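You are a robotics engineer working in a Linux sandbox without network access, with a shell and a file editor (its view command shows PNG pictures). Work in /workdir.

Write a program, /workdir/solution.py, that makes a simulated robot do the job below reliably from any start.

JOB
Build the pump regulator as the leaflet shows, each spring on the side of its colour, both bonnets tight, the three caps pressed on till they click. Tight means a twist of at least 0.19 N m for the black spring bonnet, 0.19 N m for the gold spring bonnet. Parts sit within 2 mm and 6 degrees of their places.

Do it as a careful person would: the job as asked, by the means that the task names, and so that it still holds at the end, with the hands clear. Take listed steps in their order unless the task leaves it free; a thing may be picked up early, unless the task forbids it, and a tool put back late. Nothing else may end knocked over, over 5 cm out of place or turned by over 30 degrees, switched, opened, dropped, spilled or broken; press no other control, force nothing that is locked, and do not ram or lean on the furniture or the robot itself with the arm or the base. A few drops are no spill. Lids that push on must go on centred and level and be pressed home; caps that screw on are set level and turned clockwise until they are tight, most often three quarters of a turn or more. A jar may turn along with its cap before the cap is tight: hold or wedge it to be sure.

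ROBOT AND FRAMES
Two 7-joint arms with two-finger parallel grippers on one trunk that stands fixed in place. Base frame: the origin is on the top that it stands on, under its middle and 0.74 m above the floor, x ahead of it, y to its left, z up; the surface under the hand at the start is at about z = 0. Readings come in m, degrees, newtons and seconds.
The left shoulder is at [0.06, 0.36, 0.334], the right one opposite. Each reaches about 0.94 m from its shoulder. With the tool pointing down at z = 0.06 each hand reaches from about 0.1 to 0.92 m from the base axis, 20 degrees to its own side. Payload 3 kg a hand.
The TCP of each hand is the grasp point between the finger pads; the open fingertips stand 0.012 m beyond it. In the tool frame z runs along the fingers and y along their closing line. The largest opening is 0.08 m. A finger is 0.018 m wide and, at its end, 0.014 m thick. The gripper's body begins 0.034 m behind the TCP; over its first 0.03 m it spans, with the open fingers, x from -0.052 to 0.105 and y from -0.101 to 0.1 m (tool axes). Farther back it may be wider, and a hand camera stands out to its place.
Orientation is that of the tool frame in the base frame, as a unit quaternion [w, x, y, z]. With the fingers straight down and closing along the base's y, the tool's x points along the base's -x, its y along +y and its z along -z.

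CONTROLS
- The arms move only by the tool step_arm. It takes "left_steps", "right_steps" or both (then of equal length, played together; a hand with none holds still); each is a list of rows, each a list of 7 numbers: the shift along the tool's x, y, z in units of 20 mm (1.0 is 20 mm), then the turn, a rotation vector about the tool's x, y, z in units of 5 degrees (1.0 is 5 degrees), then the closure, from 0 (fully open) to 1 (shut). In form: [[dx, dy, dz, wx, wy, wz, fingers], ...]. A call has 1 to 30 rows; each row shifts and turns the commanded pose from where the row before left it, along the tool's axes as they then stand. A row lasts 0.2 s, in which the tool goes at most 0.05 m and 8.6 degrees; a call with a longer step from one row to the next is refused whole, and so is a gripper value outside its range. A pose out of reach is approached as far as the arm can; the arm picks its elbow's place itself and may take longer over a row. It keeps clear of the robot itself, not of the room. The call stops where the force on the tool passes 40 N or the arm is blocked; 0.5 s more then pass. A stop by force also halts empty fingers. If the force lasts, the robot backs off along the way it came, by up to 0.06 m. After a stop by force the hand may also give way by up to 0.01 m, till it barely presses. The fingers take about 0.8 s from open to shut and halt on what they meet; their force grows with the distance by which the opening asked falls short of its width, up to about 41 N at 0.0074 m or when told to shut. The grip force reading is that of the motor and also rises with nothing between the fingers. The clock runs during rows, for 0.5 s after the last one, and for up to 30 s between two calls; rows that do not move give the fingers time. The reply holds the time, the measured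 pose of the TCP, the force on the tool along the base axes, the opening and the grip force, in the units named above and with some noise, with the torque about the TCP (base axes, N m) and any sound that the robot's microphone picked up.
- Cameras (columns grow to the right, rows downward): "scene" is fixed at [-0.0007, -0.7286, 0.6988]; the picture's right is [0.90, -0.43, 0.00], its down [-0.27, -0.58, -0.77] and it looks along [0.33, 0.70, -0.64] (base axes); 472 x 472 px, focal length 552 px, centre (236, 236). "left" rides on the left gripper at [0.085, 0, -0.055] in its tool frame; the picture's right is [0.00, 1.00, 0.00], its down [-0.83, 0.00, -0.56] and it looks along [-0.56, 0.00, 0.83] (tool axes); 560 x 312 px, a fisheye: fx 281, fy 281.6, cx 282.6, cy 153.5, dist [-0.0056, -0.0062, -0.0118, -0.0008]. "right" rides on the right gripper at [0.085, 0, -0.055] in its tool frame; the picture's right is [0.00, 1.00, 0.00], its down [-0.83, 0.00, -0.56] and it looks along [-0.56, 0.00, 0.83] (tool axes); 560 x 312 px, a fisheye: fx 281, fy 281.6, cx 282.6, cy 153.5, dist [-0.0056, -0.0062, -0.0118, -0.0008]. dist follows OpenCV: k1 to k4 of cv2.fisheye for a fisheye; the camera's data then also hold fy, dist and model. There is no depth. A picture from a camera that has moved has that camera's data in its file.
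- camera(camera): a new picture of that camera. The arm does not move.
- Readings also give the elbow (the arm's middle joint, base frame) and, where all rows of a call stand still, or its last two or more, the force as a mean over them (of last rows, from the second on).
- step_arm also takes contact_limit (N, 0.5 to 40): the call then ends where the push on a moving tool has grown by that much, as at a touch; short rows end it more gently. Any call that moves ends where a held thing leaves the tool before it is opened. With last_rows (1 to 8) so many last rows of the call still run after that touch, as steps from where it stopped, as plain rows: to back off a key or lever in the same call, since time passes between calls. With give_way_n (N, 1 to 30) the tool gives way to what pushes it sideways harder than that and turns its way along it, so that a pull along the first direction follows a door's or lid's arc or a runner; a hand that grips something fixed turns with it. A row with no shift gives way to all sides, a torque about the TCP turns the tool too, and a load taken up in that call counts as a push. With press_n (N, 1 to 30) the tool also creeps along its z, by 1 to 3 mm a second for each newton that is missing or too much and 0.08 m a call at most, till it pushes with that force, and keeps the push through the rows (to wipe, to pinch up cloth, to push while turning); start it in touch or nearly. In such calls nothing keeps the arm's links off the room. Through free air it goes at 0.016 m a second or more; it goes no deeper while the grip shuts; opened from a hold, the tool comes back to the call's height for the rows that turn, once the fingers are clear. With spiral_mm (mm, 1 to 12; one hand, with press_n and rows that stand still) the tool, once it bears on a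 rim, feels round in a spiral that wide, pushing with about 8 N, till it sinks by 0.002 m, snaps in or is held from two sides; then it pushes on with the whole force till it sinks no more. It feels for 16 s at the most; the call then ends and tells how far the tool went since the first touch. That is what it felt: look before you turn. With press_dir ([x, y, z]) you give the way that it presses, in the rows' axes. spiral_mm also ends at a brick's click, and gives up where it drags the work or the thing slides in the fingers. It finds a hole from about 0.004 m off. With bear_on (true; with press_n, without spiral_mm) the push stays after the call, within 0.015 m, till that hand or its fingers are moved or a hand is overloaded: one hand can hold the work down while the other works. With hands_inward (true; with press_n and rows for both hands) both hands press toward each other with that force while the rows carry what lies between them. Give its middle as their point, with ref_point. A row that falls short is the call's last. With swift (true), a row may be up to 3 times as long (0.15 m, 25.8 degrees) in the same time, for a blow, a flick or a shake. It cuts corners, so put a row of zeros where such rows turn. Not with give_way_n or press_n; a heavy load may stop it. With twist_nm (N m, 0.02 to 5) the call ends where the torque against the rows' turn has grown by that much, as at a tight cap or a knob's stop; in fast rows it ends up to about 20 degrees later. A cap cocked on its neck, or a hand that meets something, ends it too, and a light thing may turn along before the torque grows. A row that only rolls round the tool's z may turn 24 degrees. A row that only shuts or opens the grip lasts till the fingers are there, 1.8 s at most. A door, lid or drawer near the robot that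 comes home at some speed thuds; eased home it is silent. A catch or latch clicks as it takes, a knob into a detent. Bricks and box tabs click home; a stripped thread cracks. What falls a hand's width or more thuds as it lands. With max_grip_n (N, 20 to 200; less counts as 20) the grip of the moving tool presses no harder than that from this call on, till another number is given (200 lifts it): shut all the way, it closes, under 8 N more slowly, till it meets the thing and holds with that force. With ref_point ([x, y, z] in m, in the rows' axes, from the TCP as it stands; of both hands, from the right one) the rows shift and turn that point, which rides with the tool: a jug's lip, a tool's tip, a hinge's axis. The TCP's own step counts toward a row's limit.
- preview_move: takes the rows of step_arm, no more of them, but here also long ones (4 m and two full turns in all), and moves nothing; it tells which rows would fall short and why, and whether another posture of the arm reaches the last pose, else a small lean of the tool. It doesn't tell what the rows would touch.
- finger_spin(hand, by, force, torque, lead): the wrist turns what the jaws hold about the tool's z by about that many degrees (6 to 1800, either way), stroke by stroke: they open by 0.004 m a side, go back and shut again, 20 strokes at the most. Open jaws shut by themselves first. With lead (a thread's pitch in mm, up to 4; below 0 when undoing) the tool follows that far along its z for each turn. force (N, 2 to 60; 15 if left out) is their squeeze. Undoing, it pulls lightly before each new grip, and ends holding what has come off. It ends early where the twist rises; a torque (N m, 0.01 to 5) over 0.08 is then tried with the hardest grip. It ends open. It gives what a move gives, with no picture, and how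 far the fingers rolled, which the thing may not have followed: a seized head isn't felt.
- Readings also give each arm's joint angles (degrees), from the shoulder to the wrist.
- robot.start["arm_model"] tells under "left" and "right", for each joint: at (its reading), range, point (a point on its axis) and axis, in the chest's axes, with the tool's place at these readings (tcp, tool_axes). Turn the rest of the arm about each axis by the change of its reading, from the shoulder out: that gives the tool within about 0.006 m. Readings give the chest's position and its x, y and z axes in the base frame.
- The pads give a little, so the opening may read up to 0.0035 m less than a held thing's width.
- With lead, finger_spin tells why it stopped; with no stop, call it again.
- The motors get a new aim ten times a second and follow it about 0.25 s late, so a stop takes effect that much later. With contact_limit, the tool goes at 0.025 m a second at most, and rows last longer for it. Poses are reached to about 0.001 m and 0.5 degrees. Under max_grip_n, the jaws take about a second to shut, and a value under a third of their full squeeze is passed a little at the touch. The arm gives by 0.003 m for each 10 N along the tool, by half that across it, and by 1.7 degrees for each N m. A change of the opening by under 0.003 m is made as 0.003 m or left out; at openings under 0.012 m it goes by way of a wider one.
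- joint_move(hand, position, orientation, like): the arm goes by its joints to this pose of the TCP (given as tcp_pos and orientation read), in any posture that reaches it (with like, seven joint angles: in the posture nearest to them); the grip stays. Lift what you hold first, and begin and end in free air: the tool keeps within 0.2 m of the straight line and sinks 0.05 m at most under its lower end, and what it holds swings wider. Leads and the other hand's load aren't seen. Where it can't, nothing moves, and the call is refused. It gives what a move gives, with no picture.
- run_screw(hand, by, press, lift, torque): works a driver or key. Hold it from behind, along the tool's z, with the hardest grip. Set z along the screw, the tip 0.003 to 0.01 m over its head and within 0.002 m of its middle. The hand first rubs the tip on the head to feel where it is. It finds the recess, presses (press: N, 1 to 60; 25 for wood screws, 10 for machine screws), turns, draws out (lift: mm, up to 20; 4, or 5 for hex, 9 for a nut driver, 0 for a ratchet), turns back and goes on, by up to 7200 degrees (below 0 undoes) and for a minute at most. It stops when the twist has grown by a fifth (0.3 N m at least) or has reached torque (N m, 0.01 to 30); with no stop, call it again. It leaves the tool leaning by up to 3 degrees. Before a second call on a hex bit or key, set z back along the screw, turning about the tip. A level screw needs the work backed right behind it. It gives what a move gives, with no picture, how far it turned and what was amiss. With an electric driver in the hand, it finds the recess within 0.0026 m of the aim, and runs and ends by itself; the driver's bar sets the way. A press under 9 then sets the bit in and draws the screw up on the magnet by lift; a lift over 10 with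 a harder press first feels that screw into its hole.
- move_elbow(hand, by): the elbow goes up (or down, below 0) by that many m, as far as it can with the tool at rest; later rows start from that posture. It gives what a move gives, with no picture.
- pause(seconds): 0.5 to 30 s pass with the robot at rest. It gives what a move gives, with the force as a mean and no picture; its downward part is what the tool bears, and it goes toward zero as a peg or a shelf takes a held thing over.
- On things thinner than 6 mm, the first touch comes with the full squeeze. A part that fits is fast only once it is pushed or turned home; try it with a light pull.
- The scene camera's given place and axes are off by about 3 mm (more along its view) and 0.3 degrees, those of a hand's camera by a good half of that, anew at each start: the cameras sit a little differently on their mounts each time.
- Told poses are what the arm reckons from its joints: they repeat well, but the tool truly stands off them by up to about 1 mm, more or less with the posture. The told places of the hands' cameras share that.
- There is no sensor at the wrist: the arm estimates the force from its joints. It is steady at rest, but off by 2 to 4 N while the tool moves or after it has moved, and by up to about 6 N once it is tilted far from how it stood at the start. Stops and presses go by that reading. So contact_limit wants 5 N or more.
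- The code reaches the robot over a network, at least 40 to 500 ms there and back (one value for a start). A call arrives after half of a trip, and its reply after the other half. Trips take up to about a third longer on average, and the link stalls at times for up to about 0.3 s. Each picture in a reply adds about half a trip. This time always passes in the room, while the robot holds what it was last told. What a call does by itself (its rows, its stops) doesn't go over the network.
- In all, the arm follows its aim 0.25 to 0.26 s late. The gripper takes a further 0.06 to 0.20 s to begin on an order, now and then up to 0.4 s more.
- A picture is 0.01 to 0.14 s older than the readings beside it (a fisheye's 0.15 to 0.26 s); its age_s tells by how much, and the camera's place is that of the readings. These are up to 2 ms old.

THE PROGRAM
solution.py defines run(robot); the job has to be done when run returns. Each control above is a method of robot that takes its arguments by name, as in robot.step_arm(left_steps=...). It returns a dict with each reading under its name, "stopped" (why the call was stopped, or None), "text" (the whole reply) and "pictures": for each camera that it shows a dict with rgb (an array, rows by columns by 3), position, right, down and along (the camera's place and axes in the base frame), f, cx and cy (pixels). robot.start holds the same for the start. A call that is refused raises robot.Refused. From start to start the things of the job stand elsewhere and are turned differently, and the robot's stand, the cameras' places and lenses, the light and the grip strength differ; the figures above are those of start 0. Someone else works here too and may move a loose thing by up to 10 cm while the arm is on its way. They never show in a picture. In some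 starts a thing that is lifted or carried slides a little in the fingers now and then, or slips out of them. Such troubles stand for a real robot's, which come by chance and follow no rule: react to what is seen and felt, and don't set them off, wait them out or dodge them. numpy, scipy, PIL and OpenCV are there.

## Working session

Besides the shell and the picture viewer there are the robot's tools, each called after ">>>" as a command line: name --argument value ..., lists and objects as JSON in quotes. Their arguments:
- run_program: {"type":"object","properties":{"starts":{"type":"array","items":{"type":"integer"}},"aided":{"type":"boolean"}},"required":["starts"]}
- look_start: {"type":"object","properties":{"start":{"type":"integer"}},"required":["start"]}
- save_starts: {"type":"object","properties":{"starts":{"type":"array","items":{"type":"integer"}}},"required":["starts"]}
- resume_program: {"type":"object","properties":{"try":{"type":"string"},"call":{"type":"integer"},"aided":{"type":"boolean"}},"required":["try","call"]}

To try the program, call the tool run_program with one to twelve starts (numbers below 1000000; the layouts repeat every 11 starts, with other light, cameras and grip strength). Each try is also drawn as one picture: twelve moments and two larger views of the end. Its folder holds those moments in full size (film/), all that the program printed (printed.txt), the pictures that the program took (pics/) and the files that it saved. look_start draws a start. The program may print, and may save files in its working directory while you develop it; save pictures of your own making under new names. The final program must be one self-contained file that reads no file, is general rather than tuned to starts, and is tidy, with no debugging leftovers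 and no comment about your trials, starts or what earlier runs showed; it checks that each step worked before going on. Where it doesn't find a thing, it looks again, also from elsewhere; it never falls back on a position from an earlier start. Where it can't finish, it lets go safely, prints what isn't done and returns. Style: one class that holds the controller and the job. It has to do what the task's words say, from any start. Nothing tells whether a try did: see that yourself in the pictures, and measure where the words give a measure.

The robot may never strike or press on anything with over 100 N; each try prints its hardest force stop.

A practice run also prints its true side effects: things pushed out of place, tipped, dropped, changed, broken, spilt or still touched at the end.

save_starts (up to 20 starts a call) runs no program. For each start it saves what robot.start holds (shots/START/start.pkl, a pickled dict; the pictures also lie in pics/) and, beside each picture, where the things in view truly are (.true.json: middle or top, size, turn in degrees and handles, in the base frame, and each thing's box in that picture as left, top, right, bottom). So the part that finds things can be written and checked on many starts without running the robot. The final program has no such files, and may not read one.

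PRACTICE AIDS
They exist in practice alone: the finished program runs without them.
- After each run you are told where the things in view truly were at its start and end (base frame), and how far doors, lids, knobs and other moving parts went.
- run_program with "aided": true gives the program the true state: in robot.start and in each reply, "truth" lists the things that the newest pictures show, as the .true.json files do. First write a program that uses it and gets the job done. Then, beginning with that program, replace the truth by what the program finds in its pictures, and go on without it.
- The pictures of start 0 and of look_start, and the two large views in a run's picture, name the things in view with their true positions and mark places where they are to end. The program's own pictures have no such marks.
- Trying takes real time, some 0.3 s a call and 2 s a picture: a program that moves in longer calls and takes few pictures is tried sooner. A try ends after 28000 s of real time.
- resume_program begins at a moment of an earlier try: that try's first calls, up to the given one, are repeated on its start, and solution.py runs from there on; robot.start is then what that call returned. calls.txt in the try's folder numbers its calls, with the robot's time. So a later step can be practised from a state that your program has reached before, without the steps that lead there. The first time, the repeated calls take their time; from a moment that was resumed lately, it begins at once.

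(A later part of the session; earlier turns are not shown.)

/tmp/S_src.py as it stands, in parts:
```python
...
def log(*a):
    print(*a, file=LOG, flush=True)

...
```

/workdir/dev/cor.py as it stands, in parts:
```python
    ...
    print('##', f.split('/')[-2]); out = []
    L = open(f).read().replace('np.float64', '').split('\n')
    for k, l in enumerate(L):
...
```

```bash
cd /workdir && cat > /tmp/st2.py <<'E'
import glob,re,numpy as np,collections
C=collections.Counter(); ex=[]; after=[]
def J(l): return np.array(re.findall(r'\[(-?[\d.]+, [^\]]*)\]',l)[0].split(','),float)
for f in sorted(glob.glob('/workdir/runs/0[45]*_start*/log.txt')):
    L=open(f).read().split('\n')
    if not any(l.startswith('END') for l in L) or sum(l.startswith('=====') for l in L)<8: continue
    C['runs']+=1; held=False
    for i,l in enumerate(L):
        w=l.split()
        if not w: continue
        if w[0]=='shut': held=True
        if w[0] in('set','peck','LOST'): held=False
        if w[0]=='UPSET' and 'missed' in l: held=False
        if w[0]=='UPSET' and 'did not go in' in l: held=True
        if w[0]=='swing':
            j=J(l); bad=abs(j[2])>30; C[('held' if held else 'empty', 'stuck' if bad else 'ok')]+=1
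            if bad and len(ex)<40:
                k=i-1
                while not(L[k].startswith('travel') and '0.36]' not in L[k]): k-=1
                nx=[m for m in L[i+1:i+12] if m.startswith(('travel','   elbow','swing'))][:2]
                ex.append((f.split('/')[-2][4:],held,J(L[k]).round().astype(int).tolist(),[J(m).round().astype(int).tolist() for m in nx]))
print(C)
for e in ex: print(*e)
E
python3 /tmp/st2.py; grep -rh "joint_move" runs/050_start125/calls.txt | tail -4 | cut -c1-300; grep -i "refus" runs/050_start125/calls.txt | head -3 | cut -c1-400
```

```text
Counter({('empty', 'ok'): 736, ('held', 'stuck'): 37, 'runs': 27, ('held', 'ok'): 7})
start100 True [45, 59, 37, 74, -37, 59, 17] [[-78, 25, 112, 161, -42, 36, 72], [-119, 62, 124, 140, -47, 88, 29]]
start100 True [-78, 25, 112, 161, -42, 36, 72] [[-77, 25, 111, 161, -43, 36, 73], [-115, 12, 155, 164, -12, 28, 51]]
start101 True [41, -14, -98, 160, -18, 60, -167] [[34, 50, -62, 125, 58, 87, -188], [85, 75, -123, 138, 55, 99, -60]]
start101 True [34, 50, -62, 125, 58, 87, -188] [[33, 48, -61, 125, 56, 86, -187], [-3, 27, -23, 128, 33, 67, -171]]
start101 True [14, 58, 60, 122, -50, 44, -74] [[15, 57, 60, 122, -49, 42, -75], [55, 31, 22, 125, 12, 31, -115]]
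start102 True [-21, 70, 63, 130, -35, 14, -65] [[-22, 72, 64, 129, -39, 16, -62], [-11, 53, 62, 131, 23, 13, -108]]
start103 True [12, 46, 60, 131, -40, 47, -108] [[9, 51, 63, 130, -46, 50, -104], [49, 25, 27, 134, 3, 38, -138]]
start92 True [3, 51, 66, 136, -50, 48, -102] [[3, 50, 65, 136, -49, 48, -104], [64, 19, 12, 139, 15, 36, -148]]
start92 True [-31, 54, 64, 134, -14, 69, -126] [[-42, 79, 72, 132, -36, 79, -108], [-35, 62, 67, 133, -21, 72, -121]]
start93 True [-86, 43, 63, 139, -6, 60, -131] [[-103, 83, 74, 136, -44, 78, -101], [-97, 64, 70, 138, -29, 67, -113]]
start93 True [18, 83, 65, 67, -18, 87, -111] [[17, 85, 68, 68, -21, 87, -109], [42, 62, 20, 68, 27, 88, -133]]
start95 True [11, 57, 68, 123, -60, 72, -153] [[9, 60, 70, 123, -62, 74, -152], [30, 34, 46, 126, -36, 54, -167]]
start97 True [-87, 60, 68, 135, -21, 62, -115] [[-94, 82, 74, 132, -43, 73, -98], [-89, 64, 70, 134, -26, 64, -111]]
start97 True [-87, 65, 64, 158, -25, 17, -91] [[-92, 77, 61, 156, -51, 24, -73], [-84, 60, 67, 159, -4, 14, -106]]
start98 True [53, 64, 26, 62, -28, 60, -60] [[-89, 13, 124, 165, -27, 25, 60], [-126, 54, 127, 141, -40, 82, 24]]
start98 True [-89, 13, 124, 165, -27, 25, 60] [[-87, 13, 122, 164, -27, 25, 60], [-111, 9, 150, 165, -11, 23, 50]]
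start99 True [10, 67, 63, 110, -18, 80, -121] [[4, 81, 73, 109, -32, 86, -111], [15, 59, 58, 111, -10, 78, -128]]
start100 True [45, 59, 37, 74, -38, 59, 18] [[-77, 26, 111, 162, -44, 36, 73], [-118, 62, 124, 139, -47, 88, 29]]
start100 True [-77, 26, 111, 162, -44, 36, 73] [[-77, 25, 111, 162, -43, 36, 73], [-108, 14, 147, 164, -17, 28, 54]]
start100 True [-46, -10, 113, 159, -4, 16, 83] [[-16, 81, 80, 121, -88, 76, -136], [-117, 64, 124, 139, -48, 90, 30]]
start100 True [-16, 81, 80, 121, -88, 76, -136] [[-16, 81, 80, 121, -87, 77, -136], [-10, 59, 68, 122, -71, 57, -140]]
start103 True [9, 51, 63, 130, -44, 50, -105] [[9, 51, 63, 130, -46, 50, -104], [46, 26, 30, 133, 1, 38, -136]]
start97 True [-87, 60, 68, 134, -22, 62, -115] [[-94, 80, 74, 133, -41, 72, -100], [-88, 62, 69, 134, -24, 63, -112]]
start97 True [-86, 64, 64, 158, -23, 17, -92] [[-92, 76, 61, 156, -51, 24, -73], [-84, 59, 67, 159, -6, 15, -104]]
start98 True [52, 64, 27, 62, -27, 60, -61] [[-70, -3, 123, 152, 7, 26, 46], [-126, 55, 127, 141, -41, 82, 24]]
start98 True [-70, -3, 123, 152, 7, 26, 46] [[-67, -4, 120, 152, 9, 26, 45], [-67, -4, 120, 152, 9, 26, 45]]
start98 True [-38, 38, 60, 138, 2, 50, -128] [[-57, 75, 73, 135, -43, 63, -95], [-50, 56, 68, 137, -22, 53, -109]]
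start117 True [-29, 43, 62, 142, -44, 42, -110] [[-37, 56, 68, 140, -58, 52, -102], [-15, 30, 50, 144, -22, 34, -125]]
start117 True [14, 53, 65, 123, -56, 68, -155] [[10, 60, 70, 122, -63, 75, -152], [31, 35, 46, 126, -36, 55, -167]]
start118 True [102, 28, -76, 162, 131, 60, -147] [[98, 22, -73, 161, 129, 56, -150], [82, 12, -60, 160, 128, 48, -157]]
start119 True [-86, 59, 68, 134, -20, 62, -115] [[-95, 84, 74, 132, -44, 74, -98], [-89, 65, 70, 134, -28, 64, -110]]
start122 True [-40, -13, 109, 158, 8, 16, 74] [[-16, 81, 80, 121, -88, 76, -136], [-117, 64, 124, 139, -48, 90, 30]]
start122 True [-16, 81, 80, 121, -88, 76, -136] [[-16, 80, 79, 122, -87, 76, -136], [-10, 59, 68, 122, -72, 57, -139]]
start123 True [40, -14, -96, 160, -17, 60, -167] [[35, 50, -63, 125, 58, 87, -188], [85, 75, -123, 138, 55, 99, -61]]
start123 True [35, 50, -63, 125, 58, 87, -188] [[33, 47, -61, 126, 57, 85, -187], [-6, 26, -20, 129, 32, 66, -170]]
start124 True [-26, 84, 66, 127, -49, 19, -60] [[-26, 83, 66, 128, -47, 19, -61], [-18, 64, 64, 131, 8, 12, -101]]
start125 True [6, 44, 62, 137, -42, 44, -108] [[-137, 44, 134, 142, -31, 75, 16], [-81, -14, 2, 127, 0, 67, -34]]
971 1977.2 s joint_move
997 2019.8 s joint_move
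998 2023.0 s joint_move
1024 2070.5 s joint_move
```

```bash
cd /workdir && for r in "045_start100 shut.\[0.3134" "045_start98 shut.\[.0.345" "050_start123 shut.\[0.1987" "050_start122 shut.\[.0.2482"; do set -- $r; echo "== $1"; grep -A16 -B1 "$2" runs/$1/log.txt | cut -c1-170 | sed 's/np.float64//g' | head -20; done
```

```text
== 045_start100
   arrived 0.0 [ 0.1 -0.5 -0.2]
   shut [0.3134 0.3393 0.0298] F [ 0.4  0.  -0.2] T [0.02, 0.04, -0.04] w 0.0197 37.9 None t 652.3
travel right [ 0.44 -0.44  0.36] [-0.  0.  0.] top 0.36 miss 0.0044 None [-119.4, 61.9, 124.5, 140.3, -46.6, 87.6, 29.0]
travel right [ 0.44 -0.44  0.36] [-0.  0.  0.] top 0.36 miss 0.0008 None [-118.8, 61.4, 124.6, 139.6, -46.3, 87.7, 29.1]
swing right [-118.8, 61.4, 124.6, 139.6, -46.3, 87.7, 29.1] None 665.9
  try 0.0 right [ 0.3205 -0.1187  0.1258] [0. 0. 0.] 0.0317
chosen after 0
travel right [ 0.3205 -0.1187  0.1508] [-0.  0.  0.] top 0.36 miss 0.0004 None [-77.3, 25.8, 111.1, 161.7, -43.8, 35.9, 73.2]
travel right [ 0.44 -0.44  0.36] [-0.  0.  0.] top 0.36 miss 0.0015 None [-118.2, 61.6, 124.3, 139.3, -46.8, 88.2, 29.3]
travel right [ 0.44 -0.44  0.36] [-0.  0.  0.] top 0.36 miss 0.0006 None [-118.4, 62.0, 124.4, 139.5, -46.6, 88.1, 29.2]
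swing right [-118.4, 62.0, 124.4, 139.5, -46.6, 88.1, 29.2] None 676.6
travel right [ 0.3205 -0.1187  0.1508] [-0.  0.  0.] top 0.36 miss 0.0017 None [-77.3, 25.1, 111.3, 161.7, -43.2, 35.8, 72.9]
   elbow [-107.5, 13.6, 146.7, 164.1, -16.6, 28.2, 54.3] 683.0
  [pic 59 present t=684.1]
   sits green regulator spring 0.85 [ 0.  -0.   1.2] w 0.0197 0.0197
         truth green regulator spring upright [ 0.3202 -0.1191  0.1382] err [ 1.2 -1.1 -0.8] tilt 0 age 0
   shows spring seat 0.86 [(0.78)]
   peck (0, 0) sunk -2.1 of 2.8 [ 0.3203 -0.1187  0.1249] F [2.1 0.2 0.5] T [-0.03, 0.03, -0.11] w 0.0197 37.9 stopped in row 3 (right hand): the force on the tool change
== 045_start98
   arrived 0.0 [ 0.1 -0.  -0.7]
   shut [ 0.345  -0.3584  0.0132] F [1.3 1.  1. ] T [-0.12, 0.18, 0.03] w 0.0201 21.0 None t 515.5
travel left [0.44 0.44 0.36] [-0.  0.  0.] top 0.36 miss 0.0021 None [-126.1, 53.4, 127.8, 140.5, -39.9, 81.9, 23.3]
travel left [0.44 0.44 0.36] [-0.  0.  0.] top 0.362 miss 0.0009 None [-126.2, 53.5, 127.7, 140.8, -40.3, 81.3, 23.4]
swing left [-126.2, 53.5, 127.7, 140.8, -40.3, 81.3, 23.4] None 530.5
  try 0.0 left [0.3208 0.0314 0.1042] [ 0. -0.  0.] 0.032100000000000004
chosen after 0
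travel left [0.3208 0.0314 0.1292] [-0. -0.  0.] top 0.361 miss 0.0021 None [-70.0, -3.4, 122.6, 152.4, 7.4, 26.1, 46.0]
travel left [0.44 0.44 0.36] [-0.  0.  0.] top 0.36 miss 0.0023 None [-125.5, 55.0, 127.3, 140.9, -41.1, 82.2, 24.1]
travel left [0.44 0.44 0.36] [-0.  0.  0.] top 0.36 miss 0.0006 None [-125.2, 54.7, 127.0, 140.6, -41.1, 82.0, 24.1]
swing left [-125.2, 54.7, 127.0, 140.6, -41.1, 82.0, 24.1] None 544.3
travel left [0.3208 0.0314 0.1292] [-0. -0.  0.] top 0.36 miss 0.0023 None [-66.6, -4.5, 119.6, 152.4, 9.3, 26.3, 44.8]
   elbow [-66.6, -4.4, 119.5, 152.4, 9.1, 26.4, 45.0] 551.0
  [pic 48 present t=552.2]
   sits spring seat 0.79 [ 0.  -0.4  0.2] w 0.0201 0.0201
         truth spring seat upright [0.3212 0.0324 0.1218] err [ 1.2 -0.6 -0.2] tilt 0 age 0
   peck (0, 0) sunk 10.1 of 5.5 [0.3204 0.0321 0.0911] F [1.  0.4 0.1] T [-0.17, 0.08, 0.07] w 0.0201 21.6 stopped in row 9 (left hand): the force on the tool changed by 
  [pic 49 finish t=562.4]
== 050_start123
   arrived 0.0 [-0.1 -0.4 -0.2]
   shut [0.1987 0.5332 0.0328] F [ 1.  -2.5  3.3] T [0.23, 0.06, -0.16] w 0.019 24.9 None t 576.9
travel left [0.44 0.44 0.36] [-0.  0.  0.] top 0.36 miss 0.0021 None [84.2, 76.2, -122.8, 137.7, 55.8, 100.2, -61.1]
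travel left [0.44 0.44 0.36] [-0.  0.  0.] top 0.36 miss 0.0003 None [84.1, 76.2, -123.0, 137.8, 55.6, 100.3, -60.9]
swing left [84.1, 76.2, -123.0, 137.8, 55.6, 100.3, -60.9] None 587.0
  try 3.8 left [0.4548 0.4896 0.0328] [240.  39.   0.] 0.035
chosen after 2
travel left [0.4548 0.4896 0.0678] [-120.   39.    0.] top 0.36 miss 0.0021 None [34.9, 49.5, -62.6, 125.1, 58.2, 87.0, -187.6]
travel left [0.44 0.44 0.36] [-0.  0.  0.] top 0.36 miss 0.0016 None [85.1, 75.2, -123.2, 138.4, 55.3, 99.2, -60.8]
travel left [0.44 0.44 0.36] [-0.  0.  0.] top 0.36 miss 0.001 None [84.9, 75.1, -122.9, 137.8, 54.9, 99.2, -60.6]
swing left [84.9, 75.1, -122.9, 137.8, 54.9, 99.2, -60.6] None 598.0
travel left [0.4548 0.4896 0.0678] [-120.   39.    0.] top 0.36 miss 0.0007 None [33.4, 47.3, -61.0, 125.6, 56.7, 85.3, -186.8]
   elbow [-6.1, 25.6, -19.7, 128.7, 32.2, 65.7, -170.0] 604.4
   arrived 0.01 [ 0.4 -0.4  6.1]
   arrived -0.006 [0.4 0.5 5.8]
   set down -0.2 [0.4552 0.4901 0.0326] F [ 3.4 -2.2  1.7] T [-0.08, 0.34, -0.27] w 0.019 24.9 stopped in row 13 (left hand): the force on the tool changed by as much as 
  try 0.0 left [0.4553 0.4905 0.03  ] [30  0  0] 0.036000000000000004
chosen after 0
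== 050_start122
   arrived 0.0 [ 0.3  0.2 -0.2]
   shut [ 0.2482 -0.0101  0.0422] F [1.1 0.5 1.7] T [0.01, 0.06, -0.01] w 0.0718 41.7 None t 1474.7
travel right [ 0.44 -0.44  0.36] [-0.  0.  0.] top 0.36 miss 0.0033 None [-113.7, 69.4, 123.6, 139.2, -51.4, 94.0, 33.4]
travel right [ 0.44 -0.44  0.36] [-0.  0.  0.] top 0.36 miss 0.0002 None [-113.2, 69.1, 123.2, 138.9, -51.5, 93.8, 33.5]
swing right [-113.2, 69.1, 123.2, 138.9, -51.5, 93.8, 33.5] None 1486.2
  try 1.9 right [0.3528 0.0989 0.042 ] [240.   0.   0.] 0.08
chosen after 3
travel right [0.3528 0.0989 0.077 ] [-120.    0.    0.] top 0.36 miss 0.0019 None [-16.1, 80.9, 79.6, 121.4, -87.7, 76.5, -136.1]
travel right [ 0.44 -0.44  0.36] [-0.  0.  0.] top 0.36 miss 0.0017 None [-117.0, 63.9, 123.8, 139.3, -48.1, 89.5, 30.0]
travel right [ 0.44 -0.44  0.36] [-0.  0.  0.] top 0.36 miss 0.0004 None [-117.1, 63.9, 124.1, 139.4, -47.9, 89.5, 30.6]
swing right [-117.1, 63.9, 124.1, 139.4, -47.9, 89.5, 30.6] None 1508.7
travel right [0.3528 0.0989 0.077 ] [-120.    0.    0.] top 0.36 miss 0.0029 None [-16.1, 80.4, 79.2, 121.5, -87.4, 75.9, -135.7]
   elbow [-9.6, 59.2, 68.0, 122.1, -71.8, 57.1, -138.9] 1520.4
   arrived 0.01 [ 0.6 -0.4 -0.7]
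   arrived -0.006 [-0.5  0.2 10.8]
   arrived -0.006 [-0.3  0.  10.7]
   set down 4.7 [0.3525 0.0989 0.0467] F [ 1.3 -2.2  0. ] T [0.31, -0.02, 0.01] w 0.0718 41.5 stopped in row 3 (right hand): the force on the tool changed by as much as w
travel right [ 0.44 -0.44  0.36] [-0.  0.  0.] top 0.36 miss 0.0024 None [-136.4, 45.6, 133.4, 142.2, -32.4, 75.1, 16.5]
```

```bash
cd /workdir && ls && wc -l src/*.py && cat src/00_head.py && cat src/10_core.py
```

```text
__pycache__
build.sh
dev
final.py
pics
runs
shots
solution.py
src
src_v1
src_v2
src_v3
src_v4
src_v5
start0
    96 src/00_head.py
   666 src/10_core.py
   205 src/20_see.py
   292 src/30_find.py
   584 src/40_job.py
    35 src/99_dev.py
    15 src/exp1.py
     8 src/exp10.py
    59 src/exp11.py
    33 src/exp2.py
    24 src/exp3.py
    22 src/exp4.py
    23 src/exp5.py
    51 src/exp6.py
     8 src/exp7.py
    10 src/exp8.py
    10 src/exp9.py
   162 src/proto.py
  2303 total
"""Builds the pump regulator with a two-armed robot."""
from collections import namedtuple
from itertools import product

import cv2
import numpy as np
from scipy.spatial.transform import Rotation

MM = 0.001
UP = np.array([0.0, 0.0, 1.0])
ORIGIN = dict(centre=np.zeros(3), yaw=0.0)
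SIDE = {'left': 1, 'right': -1}

# A part is a turned shape; its rings are (from, to, radius) along the axis, in mm from the foot. 'grip' is the height
# of the grasp point over the foot, 'width' what the jaws then hold, 'lies' the slopes in degrees at which it can lie.
Part = namedtuple('Part', 'colour rings grip width lies')
PARTS = {
    'damping jet': Part('brass', [(0, 18, 6.5)], 21, 13, [0]),
    'jet cap': Part('yellow', [(0, 8, 6.5), (8, 11, 12), (11, 23, 9)], 24.5, 18, [39, -15]),
    'pressure spool': Part('grey', [(0, 43, 6), (43, 53, 4)], 46, 12, [0]),
    'flow spool': Part('grey', [(0, 43, 7.5), (43, 53, 4)], 46, 15, [0]),
    'spring seat': Part('brass', [(0, 9, 10.5), (9, 15, 6.3)], 14, 21, [0, -42]),
    'red regulator spring': Part('red', [(0, 36, 10)], 30, 20, [0]),
    'green regulator spring': Part('green', [(0, 36, 10)], 30, 20, [0]),
    'spring guide': Part('grey', [(0, 12, 6.3), (12, 21, 10.5)], 25, 21, [21]),
    'black spring bonnet': Part('grey', [(0, 47, 16.5), (47, 73, 17.5), (73, 84, 6)], 64, 35, [1]),
    'gold spring bonnet': Part('brass', [(0, 47, 18.5), (47, 73, 19.5), (73, 84, 8)], 64, 39, [1]),
    'red tamper cap': Part('red', [(0, 18, 10.5)], 17, 21, [0]),
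    'green tamper cap': Part('green', [(0, 18, 12.5)], 17, 25, [0]),
}

# The leaflet's steps: the part, its port (1 red, 0 middle, -1 green), how it is fitted, and four heights of its foot
# in mm: where it meets what it goes into, where it is surely in, how low the hand may bring it, and where it ends.
Step = namedtuple('Step', 'kind side fitting rim inside low rest')
STEPS = [Step('damping jet', 0, 'sunk', 68, 63.5, 60, 39),
         Step('jet cap', 0, 'snapped', 68, 65, 56, 59),
         Step('pressure spool', 1, 'sunk', 78, 51, 47, 35),
         Step('flow spool', -1, 'sunk', 78, 51, 47, 35),
         Step('spring seat', 1, 'laid', 88, 82.5, 75, 78),
         Step('spring seat', -1, 'laid', 88, 82.5, 75, 78),
         Step('red regulator spring', 1, 'laid', 93, 90.2, 84, 87),
         Step('green regulator spring', -1, 'laid', 93, 90.2, 84, 87),
         Step('spring guide', 1, 'laid', 123, 116.5, 108, 111),
         Step('spring guide', -1, 'laid', 123, 116.5, 108, 111),
         Step('black spring bonnet', 1, 'screwed', 132, 81, 70, 67),
         Step('gold spring bonnet', -1, 'screwed', 132, 81, 70, 67),
         Step('red tamper cap', 1, 'snapped', 151, 144.5, 136, 139),
         Step('green tamper cap', -1, 'snapped', 151, 144.5, 136, 139)]
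# How far, in mm, the parts that have to be made fast stand over their places before that.
STANDOFF = {'snapped': 2, 'screwed': 6}
# Where, in mm along the tool's x and y, a part is tried in its opening: with a feeling spiral, or by touch alone.
WIDE_AIMS = [(0, 0), (2, 0), (-2, 0)]
FINE_AIMS = [(0, 0), (-1.3, 0), (1.3, 0), (0, 0), (0, 1.2), (0, -1.2), (-2.6, 0), (2.6, 0),
             (-1.5, 1.2), (-1.5, -1.2), (1.5, 1.2), (1.5, -1.2)]
# The twist, in N m, to which the bonnets are run down; their pitch in mm; the least turn, in degrees, that seats one.
TWIST, PITCH, LEAST_TURN = 0.3, 1.5, 900
# The pushes, in N, that are tried on a cap while it is in the grip, and then with the fingertips on its top.
GRIP_PUSHES, TIP_PUSHES = (16, 23), (23, 30)

# Stations of the left hand (x, y, z, yaw); the right one mirrors them. It looks at the bench from those of SURVEY.
READY, PARKED = (0.44, 0.44, 0.36, 0), (0.15, 0.83, 0.38, 45)
SURVEY = [(0.39, 0.42, 0.27, 0), (0.33, 0.24, 0.21, 70), (0.36, 0.12, 0.27, 0), (0.27, 0.13, 0.21, -90),
          (0.27, 0.13, 0.21, -160), (0.34, 0.12, 0.27, -175), (0.4, 0.42, 0.27, -175), (0.38, 0.4, 0.21, -90)]
# Where each hand looks at the body from: the port, the height and the yaw.
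CLOSE_UPS = [(0, 0.135, -175), (0, 0.135, -90), (1, 0.15, 0), (-1, 0.15, 0)]

# The hand as prisms, in mm in the tool frame: half the width along y, and the outline in x and z.
HAND = [(103, [(-21, -34), (21, -34), (32, -95), (32, -112), (-32, -112), (-32, -95)]),
        (19, [(-28, -43), (-53, -43), (-53, -83), (-28, -83)]),
        (8, [(28, -86), (76, -65), (80, -74), (30, -97)]),
        (18, [(95, -48), (110, -70), (90, -84), (75, -62)]),
        (46, [(-46, -112), (46, -112), (46, -200), (-46, -200)])]
# The tilts of the tool, in degrees, that are weighed for taking a part, and for one that is held.
GRASP_TILTS = (0, 10, -10, 18, -18, 26, -26, 33, -33, 39, -41, -50, -56, -62)
TILTS = np.arange(-80, 80.1, 0.25)
# How the tool may lean toward the foot of a lying part, and roll about that part, in degrees.
SIDE_LEANS, SIDE_ROLLS = (50, 45, 39, 33, 27, 20, 10, 0, -10, -20, -32), (0, 8, -8, 15, -15, 22, -22)
# How far, in m, the pads may stand off the middle of a part that lies in a corner.
SKEW_SHIFTS = (0, 0.004, -0.004, 0.007, -0.007, 0.01, -0.01, 0.013, -0.013)
# The place of a hand's camera in the tool frame.
EYE = np.array([0.085, 0.0, -0.055])

# The part of the bench that is searched, in x and y.
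BENCH = ((-0.04, 0.66), (-0.55, 0.64))
# The height map of the bench: its corner, its cell and its size in cells.
MAP_CORNER, MAP_CELL, MAP_SHAPE = np.array([-0.25, -0.95]), 0.002, (600, 950)
# The margins, in m, by which the room round the hand is rated.
MARGINS = (0.002, 0.004, 0.007, 0.011, 0.016)

# Colours as (red - green, green - blue) over brightness, in a picture balanced on the bench's own colour.
COLOURS = {'grey': (-0.075, -0.245), 'brass': (0.17, 0.34), 'yellow': (0.01, 0.72), 'red': (1.1, -0.13),
           'green': (-0.87, 0.43), 'blue': (-0.32, -0.93)}
# From how strong a tint on a pixel counts as showing a colour; blue is told from grey by its strength.
FAINTEST = {'grey': 0.078, 'brass': 0.19, 'yellow': 0.22, 'red': 0.22, 'green': 0.22}
# Fisheye pictures are redrawn as those of a pinhole camera with this size and focal length.
VIEW_SIZE, VIEW_FOCUS = np.array([800, 400]), 300.0


class Assembler:
    """The controller of both arms and the job."""

    class Failed(Exception):
        """A step could not be done."""

    class Upset(Exception):
        """Something is not as it was thought to be, so the step begins again."""

    def __init__(self, robot):
        self.robot = robot
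        self.now = robot.start
        self.closure = {hand: 0.0 for hand in SIDE}
        self.chain = {hand: self.read_chain(hand) for hand in SIDE}
        self.own = self.height_map(self.own_pieces())
        self.own_maps = [self.swollen(self.own, 2 * margin) for margin in MARGINS]
        self.cameras = {hand: dict(offset=np.zeros(3), turn=np.eye(3)) for hand in SIDE}
        self.bench = None
        self.things = []
        self.carriers = []
        self.body = None
        self.leaflet = None
        self.held = None
        self.active = None
        self.doubts = []
        self.doubted = []
        self.misjudged = []
        self.blocked = []
        self.unfit = []
        self.stale = False
        self.clicked = False
        self.turned = 0.0

    # ---------------------------------------------------------------- geometry

    @staticmethod
    def unit(v):
        return v / np.linalg.norm(v, axis=-1, keepdims=True)

    @staticmethod
    def heading(angle):
        return np.array([np.cos(np.radians(angle)), np.sin(np.radians(angle)), 0.0])

    @staticmethod
    def bearing(v):
        return np.degrees(np.arctan2(v[..., 1], v[..., 0]))

    @staticmethod
    def slope(rise):
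        """The angle over the level of a direction, given by its upward part."""
        return np.degrees(np.arcsin(np.clip(rise, -1, 1)))

    @staticmethod
    def wrap(angle, middle=0.0):
        return (angle - middle + 180) % 360 - 180 + middle

    @staticmethod
    def frame(yaw, tilt=0.0, roll=0.0):
        """Tool axes: leaning by tilt toward the heading yaw, and rolled about that heading."""
        angles = np.stack(np.broadcast_arrays(yaw, roll, 180.0 - np.asarray(tilt)), -1)
        return Rotation.from_euler('ZXY', angles, degrees=True).as_matrix()

    def angles(self, axes):
        yaw, roll, pitch = Rotation.from_matrix(axes).as_euler('ZXY', degrees=True).T
        return yaw, self.wrap(180 - pitch), roll

    def across(self, axis):
        """Two directions at right angles to an axis."""
        u = self.unit(np.cross(axis, UP if abs(axis[2]) < 0.7 else [1.0, 0.0, 0.0]))
        return u, np.cross(axis, u)

    def circle(self, centre, axis, radius, count=24):
        u, v = self.across(axis)
        turn = np.arange(count)[:, None] * 2 * np.pi / count
        return centre + radius * (np.cos(turn) * u + np.sin(turn) * v)

    def hulls(self, thing, count=24):
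        """The two rims of each cylinder that a part is made of, without what is sunk in a hole."""
        foot, axis, sunk = thing['foot'], thing['axis'], thing.get('sunk', 0)
        rim = self.circle(np.zeros(3), axis, MM, count)
        return [np.vstack([foot + axis * z * MM + radius * rim for z in (max(low, sunk), high)])
                for low, high, radius in PARTS[thing['kind']].rings if high > sunk]

    @staticmethod
    def length(kind):
        return PARTS[kind].rings[-1][1] * MM

    @staticmethod
    def balance(kind):
        """The height of a part's centre of mass over its foot."""
        low, high, radius = np.transpose(PARTS[kind].rings)
        return np.average((low + high) / 2, weights=(high - low) * radius ** 2) * MM

    def safe_slant(self, kind):
        """By how many degrees a part may lean when it is let go, and still come to stand."""
        return min(17.5, 0.7 * np.degrees(np.arctan(PARTS[kind].rings[0][2] * MM / self.balance(kind))))

    def middle(self, thing):
        return thing['foot'] + thing['axis'] * self.length(thing['kind']) / 2

    def block(self, place, x, y, z):
        """The corners of a box, given by its spans in mm about a place (centre and yaw)."""
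        ahead, left = self.heading(place['yaw']), self.heading(place['yaw'] + 90)
        return np.array([place['centre'] + (a * ahead + b * left + c * UP) * MM for a in x for b in y for c in z])

    def port(self, side):
        """The foot of the body's red (1), middle (0) or green (-1) bore."""
        return self.body['centre'] + self.heading(self.body['yaw'] + 90) * side * 48 * MM

    # ---------------------------------------------------------------- kinematics

    def read_chain(self, hand):
        model, chest = self.robot.start['arm_model'][hand], np.array(self.robot.start['chest position'])
        return dict(zero=np.radians(model['at']), limits=np.radians(np.add(model['range'], [4, -4])),
                    points=np.array(model['point']) + chest, axes=self.unit(np.array(model['axis'])),
                    tcp=np.array(model['tcp']) + chest,
                    tool=Rotation.from_matrix(np.array(model['tool_axes']).T).as_matrix())

    def shoulder(self, hand):
        return self.chain[hand]['points'][0] * [1, 1, 0]

    def forward(self, hand, joints):
        """For rows of joint angles: the tool's pose and a point and the direction of each joint's axis."""
        chain = self.chain[hand]
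        turn, shift = np.tile(np.eye(3), (len(joints), 1, 1)), np.zeros((len(joints), 3))
        points, axes = [], []
        for j in range(7):
            points.append(turn @ chain['points'][j] + shift)
            axes.append(turn @ chain['axes'][j])
            step = np.outer(joints[:, j] - chain['zero'][j], chain['axes'][j])
            turn = turn @ Rotation.from_rotvec(step).as_matrix()
            shift = points[-1] - turn @ chain['points'][j]
        return turn @ chain['tcp'] + shift, turn @ chain['tool'], np.stack(points, 1), np.stack(axes, 1)

    def inverse(self, hand, places, frames):
        """Elbow-up joint angles for tool poses, and by how many degrees they keep off their limits."""
        limits, side = self.chain[hand]['limits'], SIDE[hand]
        azimuth = self.bearing(places - self.shoulder(hand))
        roll = self.wrap(side * (self.bearing(frames[:, :, 1]) - 90 - azimuth), -45)
        joints = np.tile([0.0, 10, 0, 135, 0, 35, 0], (len(places), 1))
        joints[:, 0], joints[:, 6] = -side * azimuth, roll
        joints = np.radians(joints)
        for _ in range(40):
            tcp, tool, points, axes = self.forward(hand, joints)
            twist = Rotation.from_matrix(frames @ tool.transpose(0, 2, 1)).as_rotvec()
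            error = np.hstack([places - tcp, 0.3 * twist])
            slopes = np.concatenate([np.cross(axes, tcp[:, None] - points), 0.3 * axes], 2)
            gram = slopes.transpose(0, 2, 1) @ slopes + 2e-4 * np.eye(6)
            step = (slopes @ np.linalg.solve(gram, error[..., None]))[..., 0]
            step *= np.minimum(1, 0.3 / (np.abs(step).max(1, keepdims=True) + 1e-9))
            joints = np.clip(joints + step, limits[:, 0] + 0.02, limits[:, 1] - 0.02)
        slack = np.degrees(np.minimum(joints - limits[:, 0], limits[:, 1] - joints).min(1))
        return joints, np.where(np.linalg.norm(error, axis=1) < 0.002, slack, -1.0)

    # ---------------------------------------------------------------- room to move

    @staticmethod
    def cells(points):
        index = np.round((points[..., :2] - MAP_CORNER) / MAP_CELL).astype(np.int32)
        return np.clip(index, 0, np.array(MAP_SHAPE) - 1)

    def at_points(self, heights, points):
        index = self.cells(points)
        return heights[index[..., 0], index[..., 1]]

    def column(self, centre, radius, top):
        return np.vstack([self.circle(centre + z * UP, UP, radius) for z in (0, top)])

    def posts(self):
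        return np.array([np.zeros(3), *(self.shoulder(hand) for hand in SIDE)])

    def own_pieces(self):
        """Convex pieces of the robot's post and of the feet of its arms."""
        pieces = [self.block(ORIGIN, (-120, 73), (-26, 26), (89, 108)), self.column(np.zeros(3), 0.05, 0.05),
                  self.column(np.zeros(3), 0.04, 0.09), self.column(np.array([-0.012, 0, 0]), 0.027, 0.45)]
        for hand in SIDE:
            foot = self.shoulder(hand)
            pieces += [self.block(dict(centre=foot, yaw=0.0), (-160, 0), (-97, 97), (0, 90)),
                       self.column(foot, 0.076, 0.14), self.column(foot, 0.06, 0.3)]
        return pieces

    def fixed_pieces(self):
        """Convex pieces of the carriers and of the regulator's body."""
< truncated lines 317-555 >
...rue).as_matrix() @ tool)
                  for lean in (0, 20, -20, 40, -40)]
        for goal in goals:
            if self.reachable(hand, self.route(hand, *goal)) and self.travel(hand, *goal):
                break
        else:
            self.lift(hand, self.pose(hand)[0] * [1, 1, 0] + 0.42 * UP, 0.02)
        if self.pose(hand)[0][2] < 0.32:
            raise self.Failed(f'the {hand} arm finds no way out')
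        self.swing(hand, *station)

    def use(self, hand):
        """Parks the other hand and brings this one out; straightens its arm if the elbow has drifted aside."""
        if self.active != hand:
            if self.active:
                self.retire(self.active, PARKED)
            self.active = hand
            self.body = self.cameras[hand].get('body', self.body)
            self.swing(hand, *READY)
        elif self.elbow_aside(hand) > (60 if self.held else 40):
            self.retire(hand)

    def elbow_aside(self, hand):
        return abs(self.now[hand + '_joint angles'][2])

    def either_hand(self):
        """Both hands, with what it costs to change over to one."""
        return {hand: 0.5 * (hand != self.active) for hand in SIDE}

    def hands_for(self, step):
        """The hands that can bring a step's part right down into its port."""
        place = self.port(step.side) + (step.low + PARTS[step.kind].grip) * MM * UP
        return [hand for hand in SIDE if (hand, step) not in self.unfit
                and self.inverse(hand, place[None], self.frame([0.0]))[1][0] > 0] or list(SIDE)

    # ---------------------------------------------------------------- grasps

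    def stance(self, thing):
        rise = thing['axis'][2]
        return 'upright' if rise > 0.95 else 'inverted' if rise < -0.95 else 'lying'

    @staticmethod
    def tip_reach(lean):
        """How far the corner of a leaning finger stands beyond the grasp point."""
        return (12 * np.cos(np.radians(lean)) + 9 * np.sin(np.radians(abs(lean)))) * MM

    def grasp_options(self, thing):
        """Ways to take a part: (cost, grasp point, (yaw, tilt, roll), jaw opening); dearer if it is then hidden."""
        lying = self.stance(thing) == 'lying'
        options = self.side_grasps(thing) + self.end_grasps(thing) if lying else self.top_grasps(thing)
        options += self.skew_grasps(thing) if self.stance(thing) != 'upright' else []
        _, points, angles, _ = (np.array(column) for column in zip(*options))
        hidden = self.hidden(thing, points + 0.06 * UP, self.frame(*angles.T))
        return [(cost + 3 * blind, *rest) for blind, (cost, *rest) in zip(hidden, options)]

    def tips_height(self, thing, tilt):
        """How high over the bench the fingertips take a standing part, the hand clear of the bench; or None."""
        part = PARTS[thing['kind']]
        if self.stance(thing) == 'inverted':
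            low, high, _ = max(part.rings, key=lambda ring: ring[2])
            return thing['foot'][2] - min(high - 1.5, low + 16) * MM
        lowest = (self.hand_points(0.04) @ self.frame(0.0, tilt)[2]).min() + self.tip_reach(tilt)
        least = max(part.grip - 12, (0.002 - lowest - thing['foot'][2]) / MM)
        for tips in np.arange(least, part.rings[-1][1], 0.5):
            if max((radius, high) for _, high, radius in part.rings if high > tips - 1)[1] >= tips + 4:
                return thing['foot'][2] + tips * MM
        return None

    def top_grasps(self, thing):
        """Grasps of a standing part; one that stands on its head is taken aslant, so that it can be laid down."""
        widest, options = 2 * MM * max(ring[2] for ring in PARTS[thing['kind']].rings), []
        tilts = {33: 0, 27: 2, -48: 0, -42: 2, 0: 12}
        if self.stance(thing) == 'upright':
            tilts = {tilt: 4 * bool(tilt) + abs(tilt) / 12 for tilt in GRASP_TILTS}
        for tilt, cost in tilts.items():
            tips = self.tips_height(thing, tilt)
            for yaw, shift in product(range(0, 360, 10), (0, 0.004, -0.004)) if tips else ():
                point = thing['foot'] * [1, 1, 0] + (tips + self.tip_reach(tilt)) * UP
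                point += (shift + 0.003 * (tilt < -45)) * self.heading(yaw)
                options += [(cost + extra + 300 * abs(shift), point, (yaw, tilt, 0), widest + gap)
                            for gap, extra in ((0.016, 0.0), (0.008, 0.7))]
        return options

    def side_grasps(self, thing):
        """Grasps across a lying part; those that let it be stood up cost least, then those that let it be raised."""
        part, length, axis, options = PARTS[thing['kind']], self.length(thing['kind']), thing['axis'], []
        widest, hull = 2 * MM * max(ring[2] for ring in part.rings), np.vstack(self.hulls(thing, 12))
        best = max(0.017, min(part.grip * MM - 0.004, length * 0.68)) if axis[2] > -0.5 else length * 0.65
        stations = {best: 0.0, **({length * 0.5: 1.5, length * 0.3: 3.0} if length > 0.03 else {length + 0.003: 1.5})}
        slopes = [90 - share * (self.safe_slant(thing['kind']) - 1) for share in (0, 0.5, 1)]
        slopes = np.radians(slopes + [slope for slope in part.lies if slope > self.slope(axis[2]) + 10])[:, None]
        for gap, extra in ((0.024, 0.0), (0.012, 0.7)):
            points = self.hand_points(widest + gap)
            fingers = points[points[:, 2] > -0.01]
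            for sign, roll, lean in product((1, -1), SIDE_ROLLS, SIDE_LEANS):
                angles = (self.bearing(-sign * axis), sign * lean, roll)
                axes, back = self.frame(*angles), self.frame(angles[0], 0, roll)[:, 2]
                ups = np.sin(slopes) * axis + np.cos(slopes) * self.unit(axis * (axes[:, 2] @ axis) - axes[:, 2])
                lowest = (points @ (ups @ axes).T).min(0)
                for station, cost in stations.items():
                    point = thing['foot'] + axis * station
                    rise = max(0.0, 0.002 - (point[2] + (fingers @ axes[2]).min())) / -back[2]
                    point = point - rise * back
                    fits = ((hull - point) @ axes[:, 2]).min() > -0.032 and point[2] + (points @ axes[2]).min() > 0
                    if fits and rise < self.tip_reach(lean) - 0.0035:
                        rests = lowest - ((hull - point) @ ups.T).min(0) > 0.002
                        if rests[:3].any() and lean > 15:
                            cost += 1.2 * rests.argmax() + abs(lean - 40) / 15
                        else:
                            cost += (6 if rests[3:].any() else 10) + abs(lean - 20) / 20
                        options.append((cost + extra + abs(roll) / 8, point, angles, widest + gap))
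        return options

    def end_grasps(self, thing):
        """Grasps from end to end of a lying part, good for carrying it elsewhere."""
        rings = PARTS[thing['kind']].rings
        span, tips = rings[-1][1] * MM, 0.002
        if span > 0.074:
            span, tips = rings[-1][0] * MM, self.middle(thing)[2] + (rings[-1][2] + 1.5) * MM
        centre = (thing['foot'] + thing['axis'] * span / 2) * [1, 1, 0]
        return [(13 + abs(tilt) / 10, centre + UP * (tips + self.tip_reach(tilt)),
                 (self.bearing(thing['axis']) + turn, tilt, 0), min(0.08, span + 0.014))
                for turn in (90, -90) for tilt in (0, 10, -10, 20, -20, -30)]

    def skew_grasps(self, thing):
        """Grasps from any side of a fallen part, also by the pads' edges, good only for getting it out of a corner."""
        hull, middle, points = np.vstack(self.hulls(thing, 12)), self.middle(thing), self.hand_points(0.04)
        pad = np.array([0.009, 0.012]) + 0.3 * MM * max(ring[2] for ring in PARTS[thing['kind']].rings)
        options = []
        for tilt, yaw in product(GRASP_TILTS, range(0, 360, 10)):
            axes, reach = self.frame(yaw, tilt), self.tip_reach(tilt)
            lowest = max(hull[:, 2].min() + reach, -(points @ axes[2]).min(), middle[2] + reach - 0.012) + 0.002
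            span = 0.004 * np.ceil(np.ptp(hull @ axes[:, 1]) / 0.004)
            levels = np.arange(lowest, middle[2] + reach - 0.001, 0.003) if span < 0.07 else ()
            for level, shift in product(levels, SKEW_SHIFTS):
                point = middle * [1, 1, 0] + level * UP + shift * self.heading(yaw)
                between = np.all(np.abs((middle - point) @ axes)[::2] < pad)
                if between and ((hull - point) @ axes[:, 2]).min() > -0.032:
                    cost = 18 + abs(tilt) / 10 + 400 * (abs(shift) + level - lowest)
                    options.append((cost, point, (yaw, tilt, 0), span + 0.008))
        return options

    def rank(self, options, heights, hands):
        """Yields (cost, hand, option) for those that are free and in reach, the best first; hands come with a cost."""
        maps = [self.swollen(heights, margin) for margin in MARGINS]
        options, waiting = sorted(options, key=lambda option: option[0]), []
        for first in range(0, len(options), 300):
            waiting = sorted(waiting + self.rate(options[first:first + 300], maps, hands), key=lambda entry: entry[0])
            bound = options[first + 300][0] + 4 if first + 300 < len(options) else np.inf
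            while waiting and waiting[0][0] <= bound:
                yield waiting.pop(0)

    def rate(self, options, maps, hands):
        """Adds to the options' costs what comes of little room, joints near their ends and a strained arm."""
        places = np.array([option[1] for option in options])
        frames = self.frame(*np.transpose([option[2] for option in options]))
        openings = np.array([option[3] for option in options])
        ways = self.way_out(places, frames)
        room, own_room = np.zeros((2, len(options)))
        for opening in set(openings):
            chosen = openings == opening
            cloud = places[chosen, None] + self.hand_points(opening) @ frames[chosen].transpose(0, 2, 1)
            room[chosen] = self.clearance(maps, cloud)
            under_plate = np.clip(0.085 - cloud[..., 2:], 0, 0.022) * (np.abs(cloud[..., 1:2]) < 0.036)
            own_room[chosen] = self.clearance(self.own_maps, cloud + under_plate * (ways[chosen, None] - UP))
        free, rated = np.flatnonzero((room > 0) & (own_room > 0)), []
        for hand in hands if len(free) else ():
            joints, slack = self.inverse(hand, places[free], frames[free])
            slack = np.minimum(slack, self.inverse(hand, (places + 0.06 * ways)[free], frames[free])[1])
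            arm_room = self.clearance(maps, self.arm_points(hand, joints))
            for k, spare, arm, extra in zip(free, slack, arm_room, self.strain(hand, joints) + hands[hand]):
                if spare > 0 and arm > 0.005:
                    cost = options[k][0] + 0.016 / room[k] + 0.016 / arm + 0.016 / own_room[k]
                    rated.append((cost + 12 / (min(spare, 30) + 2) + extra, hand, options[k]))
        return rated

    def choose(self, options, heights, hands, hover=0.06, suits=None, again=True):
        """The best option that suits and that the robot confirms, as (hand, point, axes, opening); or None."""
        refused, asked = list(self.blocked), 0
        for _, hand, (_, point, angles, opening) in self.rank(options, heights, hands):
            if any(hand == h and np.abs(self.wrap(np.subtract(angles, a))).max() < span
                   and np.linalg.norm(point - p) < 0.02 for h, p, a, span in refused):
                continue
            axes = self.frame(*angles)
            if not suits or suits(point, axes):
                self.use(hand)
                log('  try', round(_, 1), hand, point, np.round(angles), opening)
                above = point + hover * self.way_out(point, axes)
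                if self.reachable(hand, self.route(hand, above, axes) + [(point, axes)]):
                    log('chosen', 'after', len(refused))
                    return hand, point, axes, opening
                asked += 1
            refused.append((hand, point, angles, 5))
            if asked > 50:
                break
        if asked and again:
            self.retire(self.active)
            return self.choose(options, heights, hands, hover, suits, False)
        return None

    def slopes_held(self):
        """The slope of the held part's axis at each of the TILTS of the tool."""
        return self.slope(self.frame(0.0, TILTS)[:, 2] @ self.held['axis'])

    def resting_tilt(self, hand):
        """The tilt at which the hand sets its part down as nearly upright as it can, and the tool's height then."""
        kind, ups = self.held['kind'], self.frame(0.0, TILTS)[:, 2]
        heights = -(np.vstack(self.hulls(self.held)) @ ups.T).min(0)
        possible = heights + (self.hand_points(self.opening(hand)) @ ups.T).min(0) > 0.0012
        for slope in (90, *PARTS[kind].lies):
            askew = np.where(possible, np.abs(self.slopes_held() - slope), 999)
            if askew.min() <= (self.safe_slant(kind) if slope == 90 else 8):
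                break
        best = np.argmin(askew + 0.01 * np.abs(TILTS))
        return TILTS[best], heights[best]

    def resting_options(self, hand):
        """Ways to set the held part down on a free spot."""
        tilt, height = self.resting_tilt(hand)
        here, middle = self.pose(hand)[0], self.middle(self.held)
        free = self.swollen(np.maximum(self.relief(), self.own), 0.045)
        wanted = [thing['foot'] for thing in self.loose() if thing['kind'] == self.steps_left()[0].kind]
        spots = []
        for spot in self.grid((0.14, 0.55), (-0.49, 0.5), 0.035).reshape(-1, 3):
            apart = min(np.linalg.norm(spot - self.port(side)) for side in (1, 0, -1))
            reach = np.linalg.norm(spot - self.shoulder(hand))
            if self.at_points(free, spot) == 0 and apart > 0.125 and reach > 0.33:
                cost = 8 * np.linalg.norm((spot - here)[:2]) + 5 * apart + 25 * max(0.0, reach - 0.6)
                spots.append((cost + 4 * any(np.linalg.norm(spot - foot) < 0.15 for foot in wanted), spot))
        options = []
        for cost, spot in sorted(spots, key=lambda entry: entry[0])[:60]:
            for yaw in range(0, 360, 30):
                point = spot - self.frame(yaw, tilt) @ middle * [1, 1, 0] + height * UP
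                options.append((cost, point, (yaw, tilt, 0), min(0.08, self.opening(hand) + 0.016)))
        return options

    def handy(self, thing, maps):
        """Tells whether a part would lie open to one of its best grasps, for a hand that can fit it."""
        hands = self.hands_for(next(step for step in self.steps_left() if step.kind == thing['kind']))
        options = sorted(self.grasp_options(thing), key=lambda option: -option[0])
        best = {round(option[2][0] / 90) % 4: option for option in options if option[0] < options[-1][0] + 2}
        return any(cost < option[0] + 6
                   for cost, _, option in self.rate(list(best.values()), maps, dict.fromkeys(hands, 0)))
```

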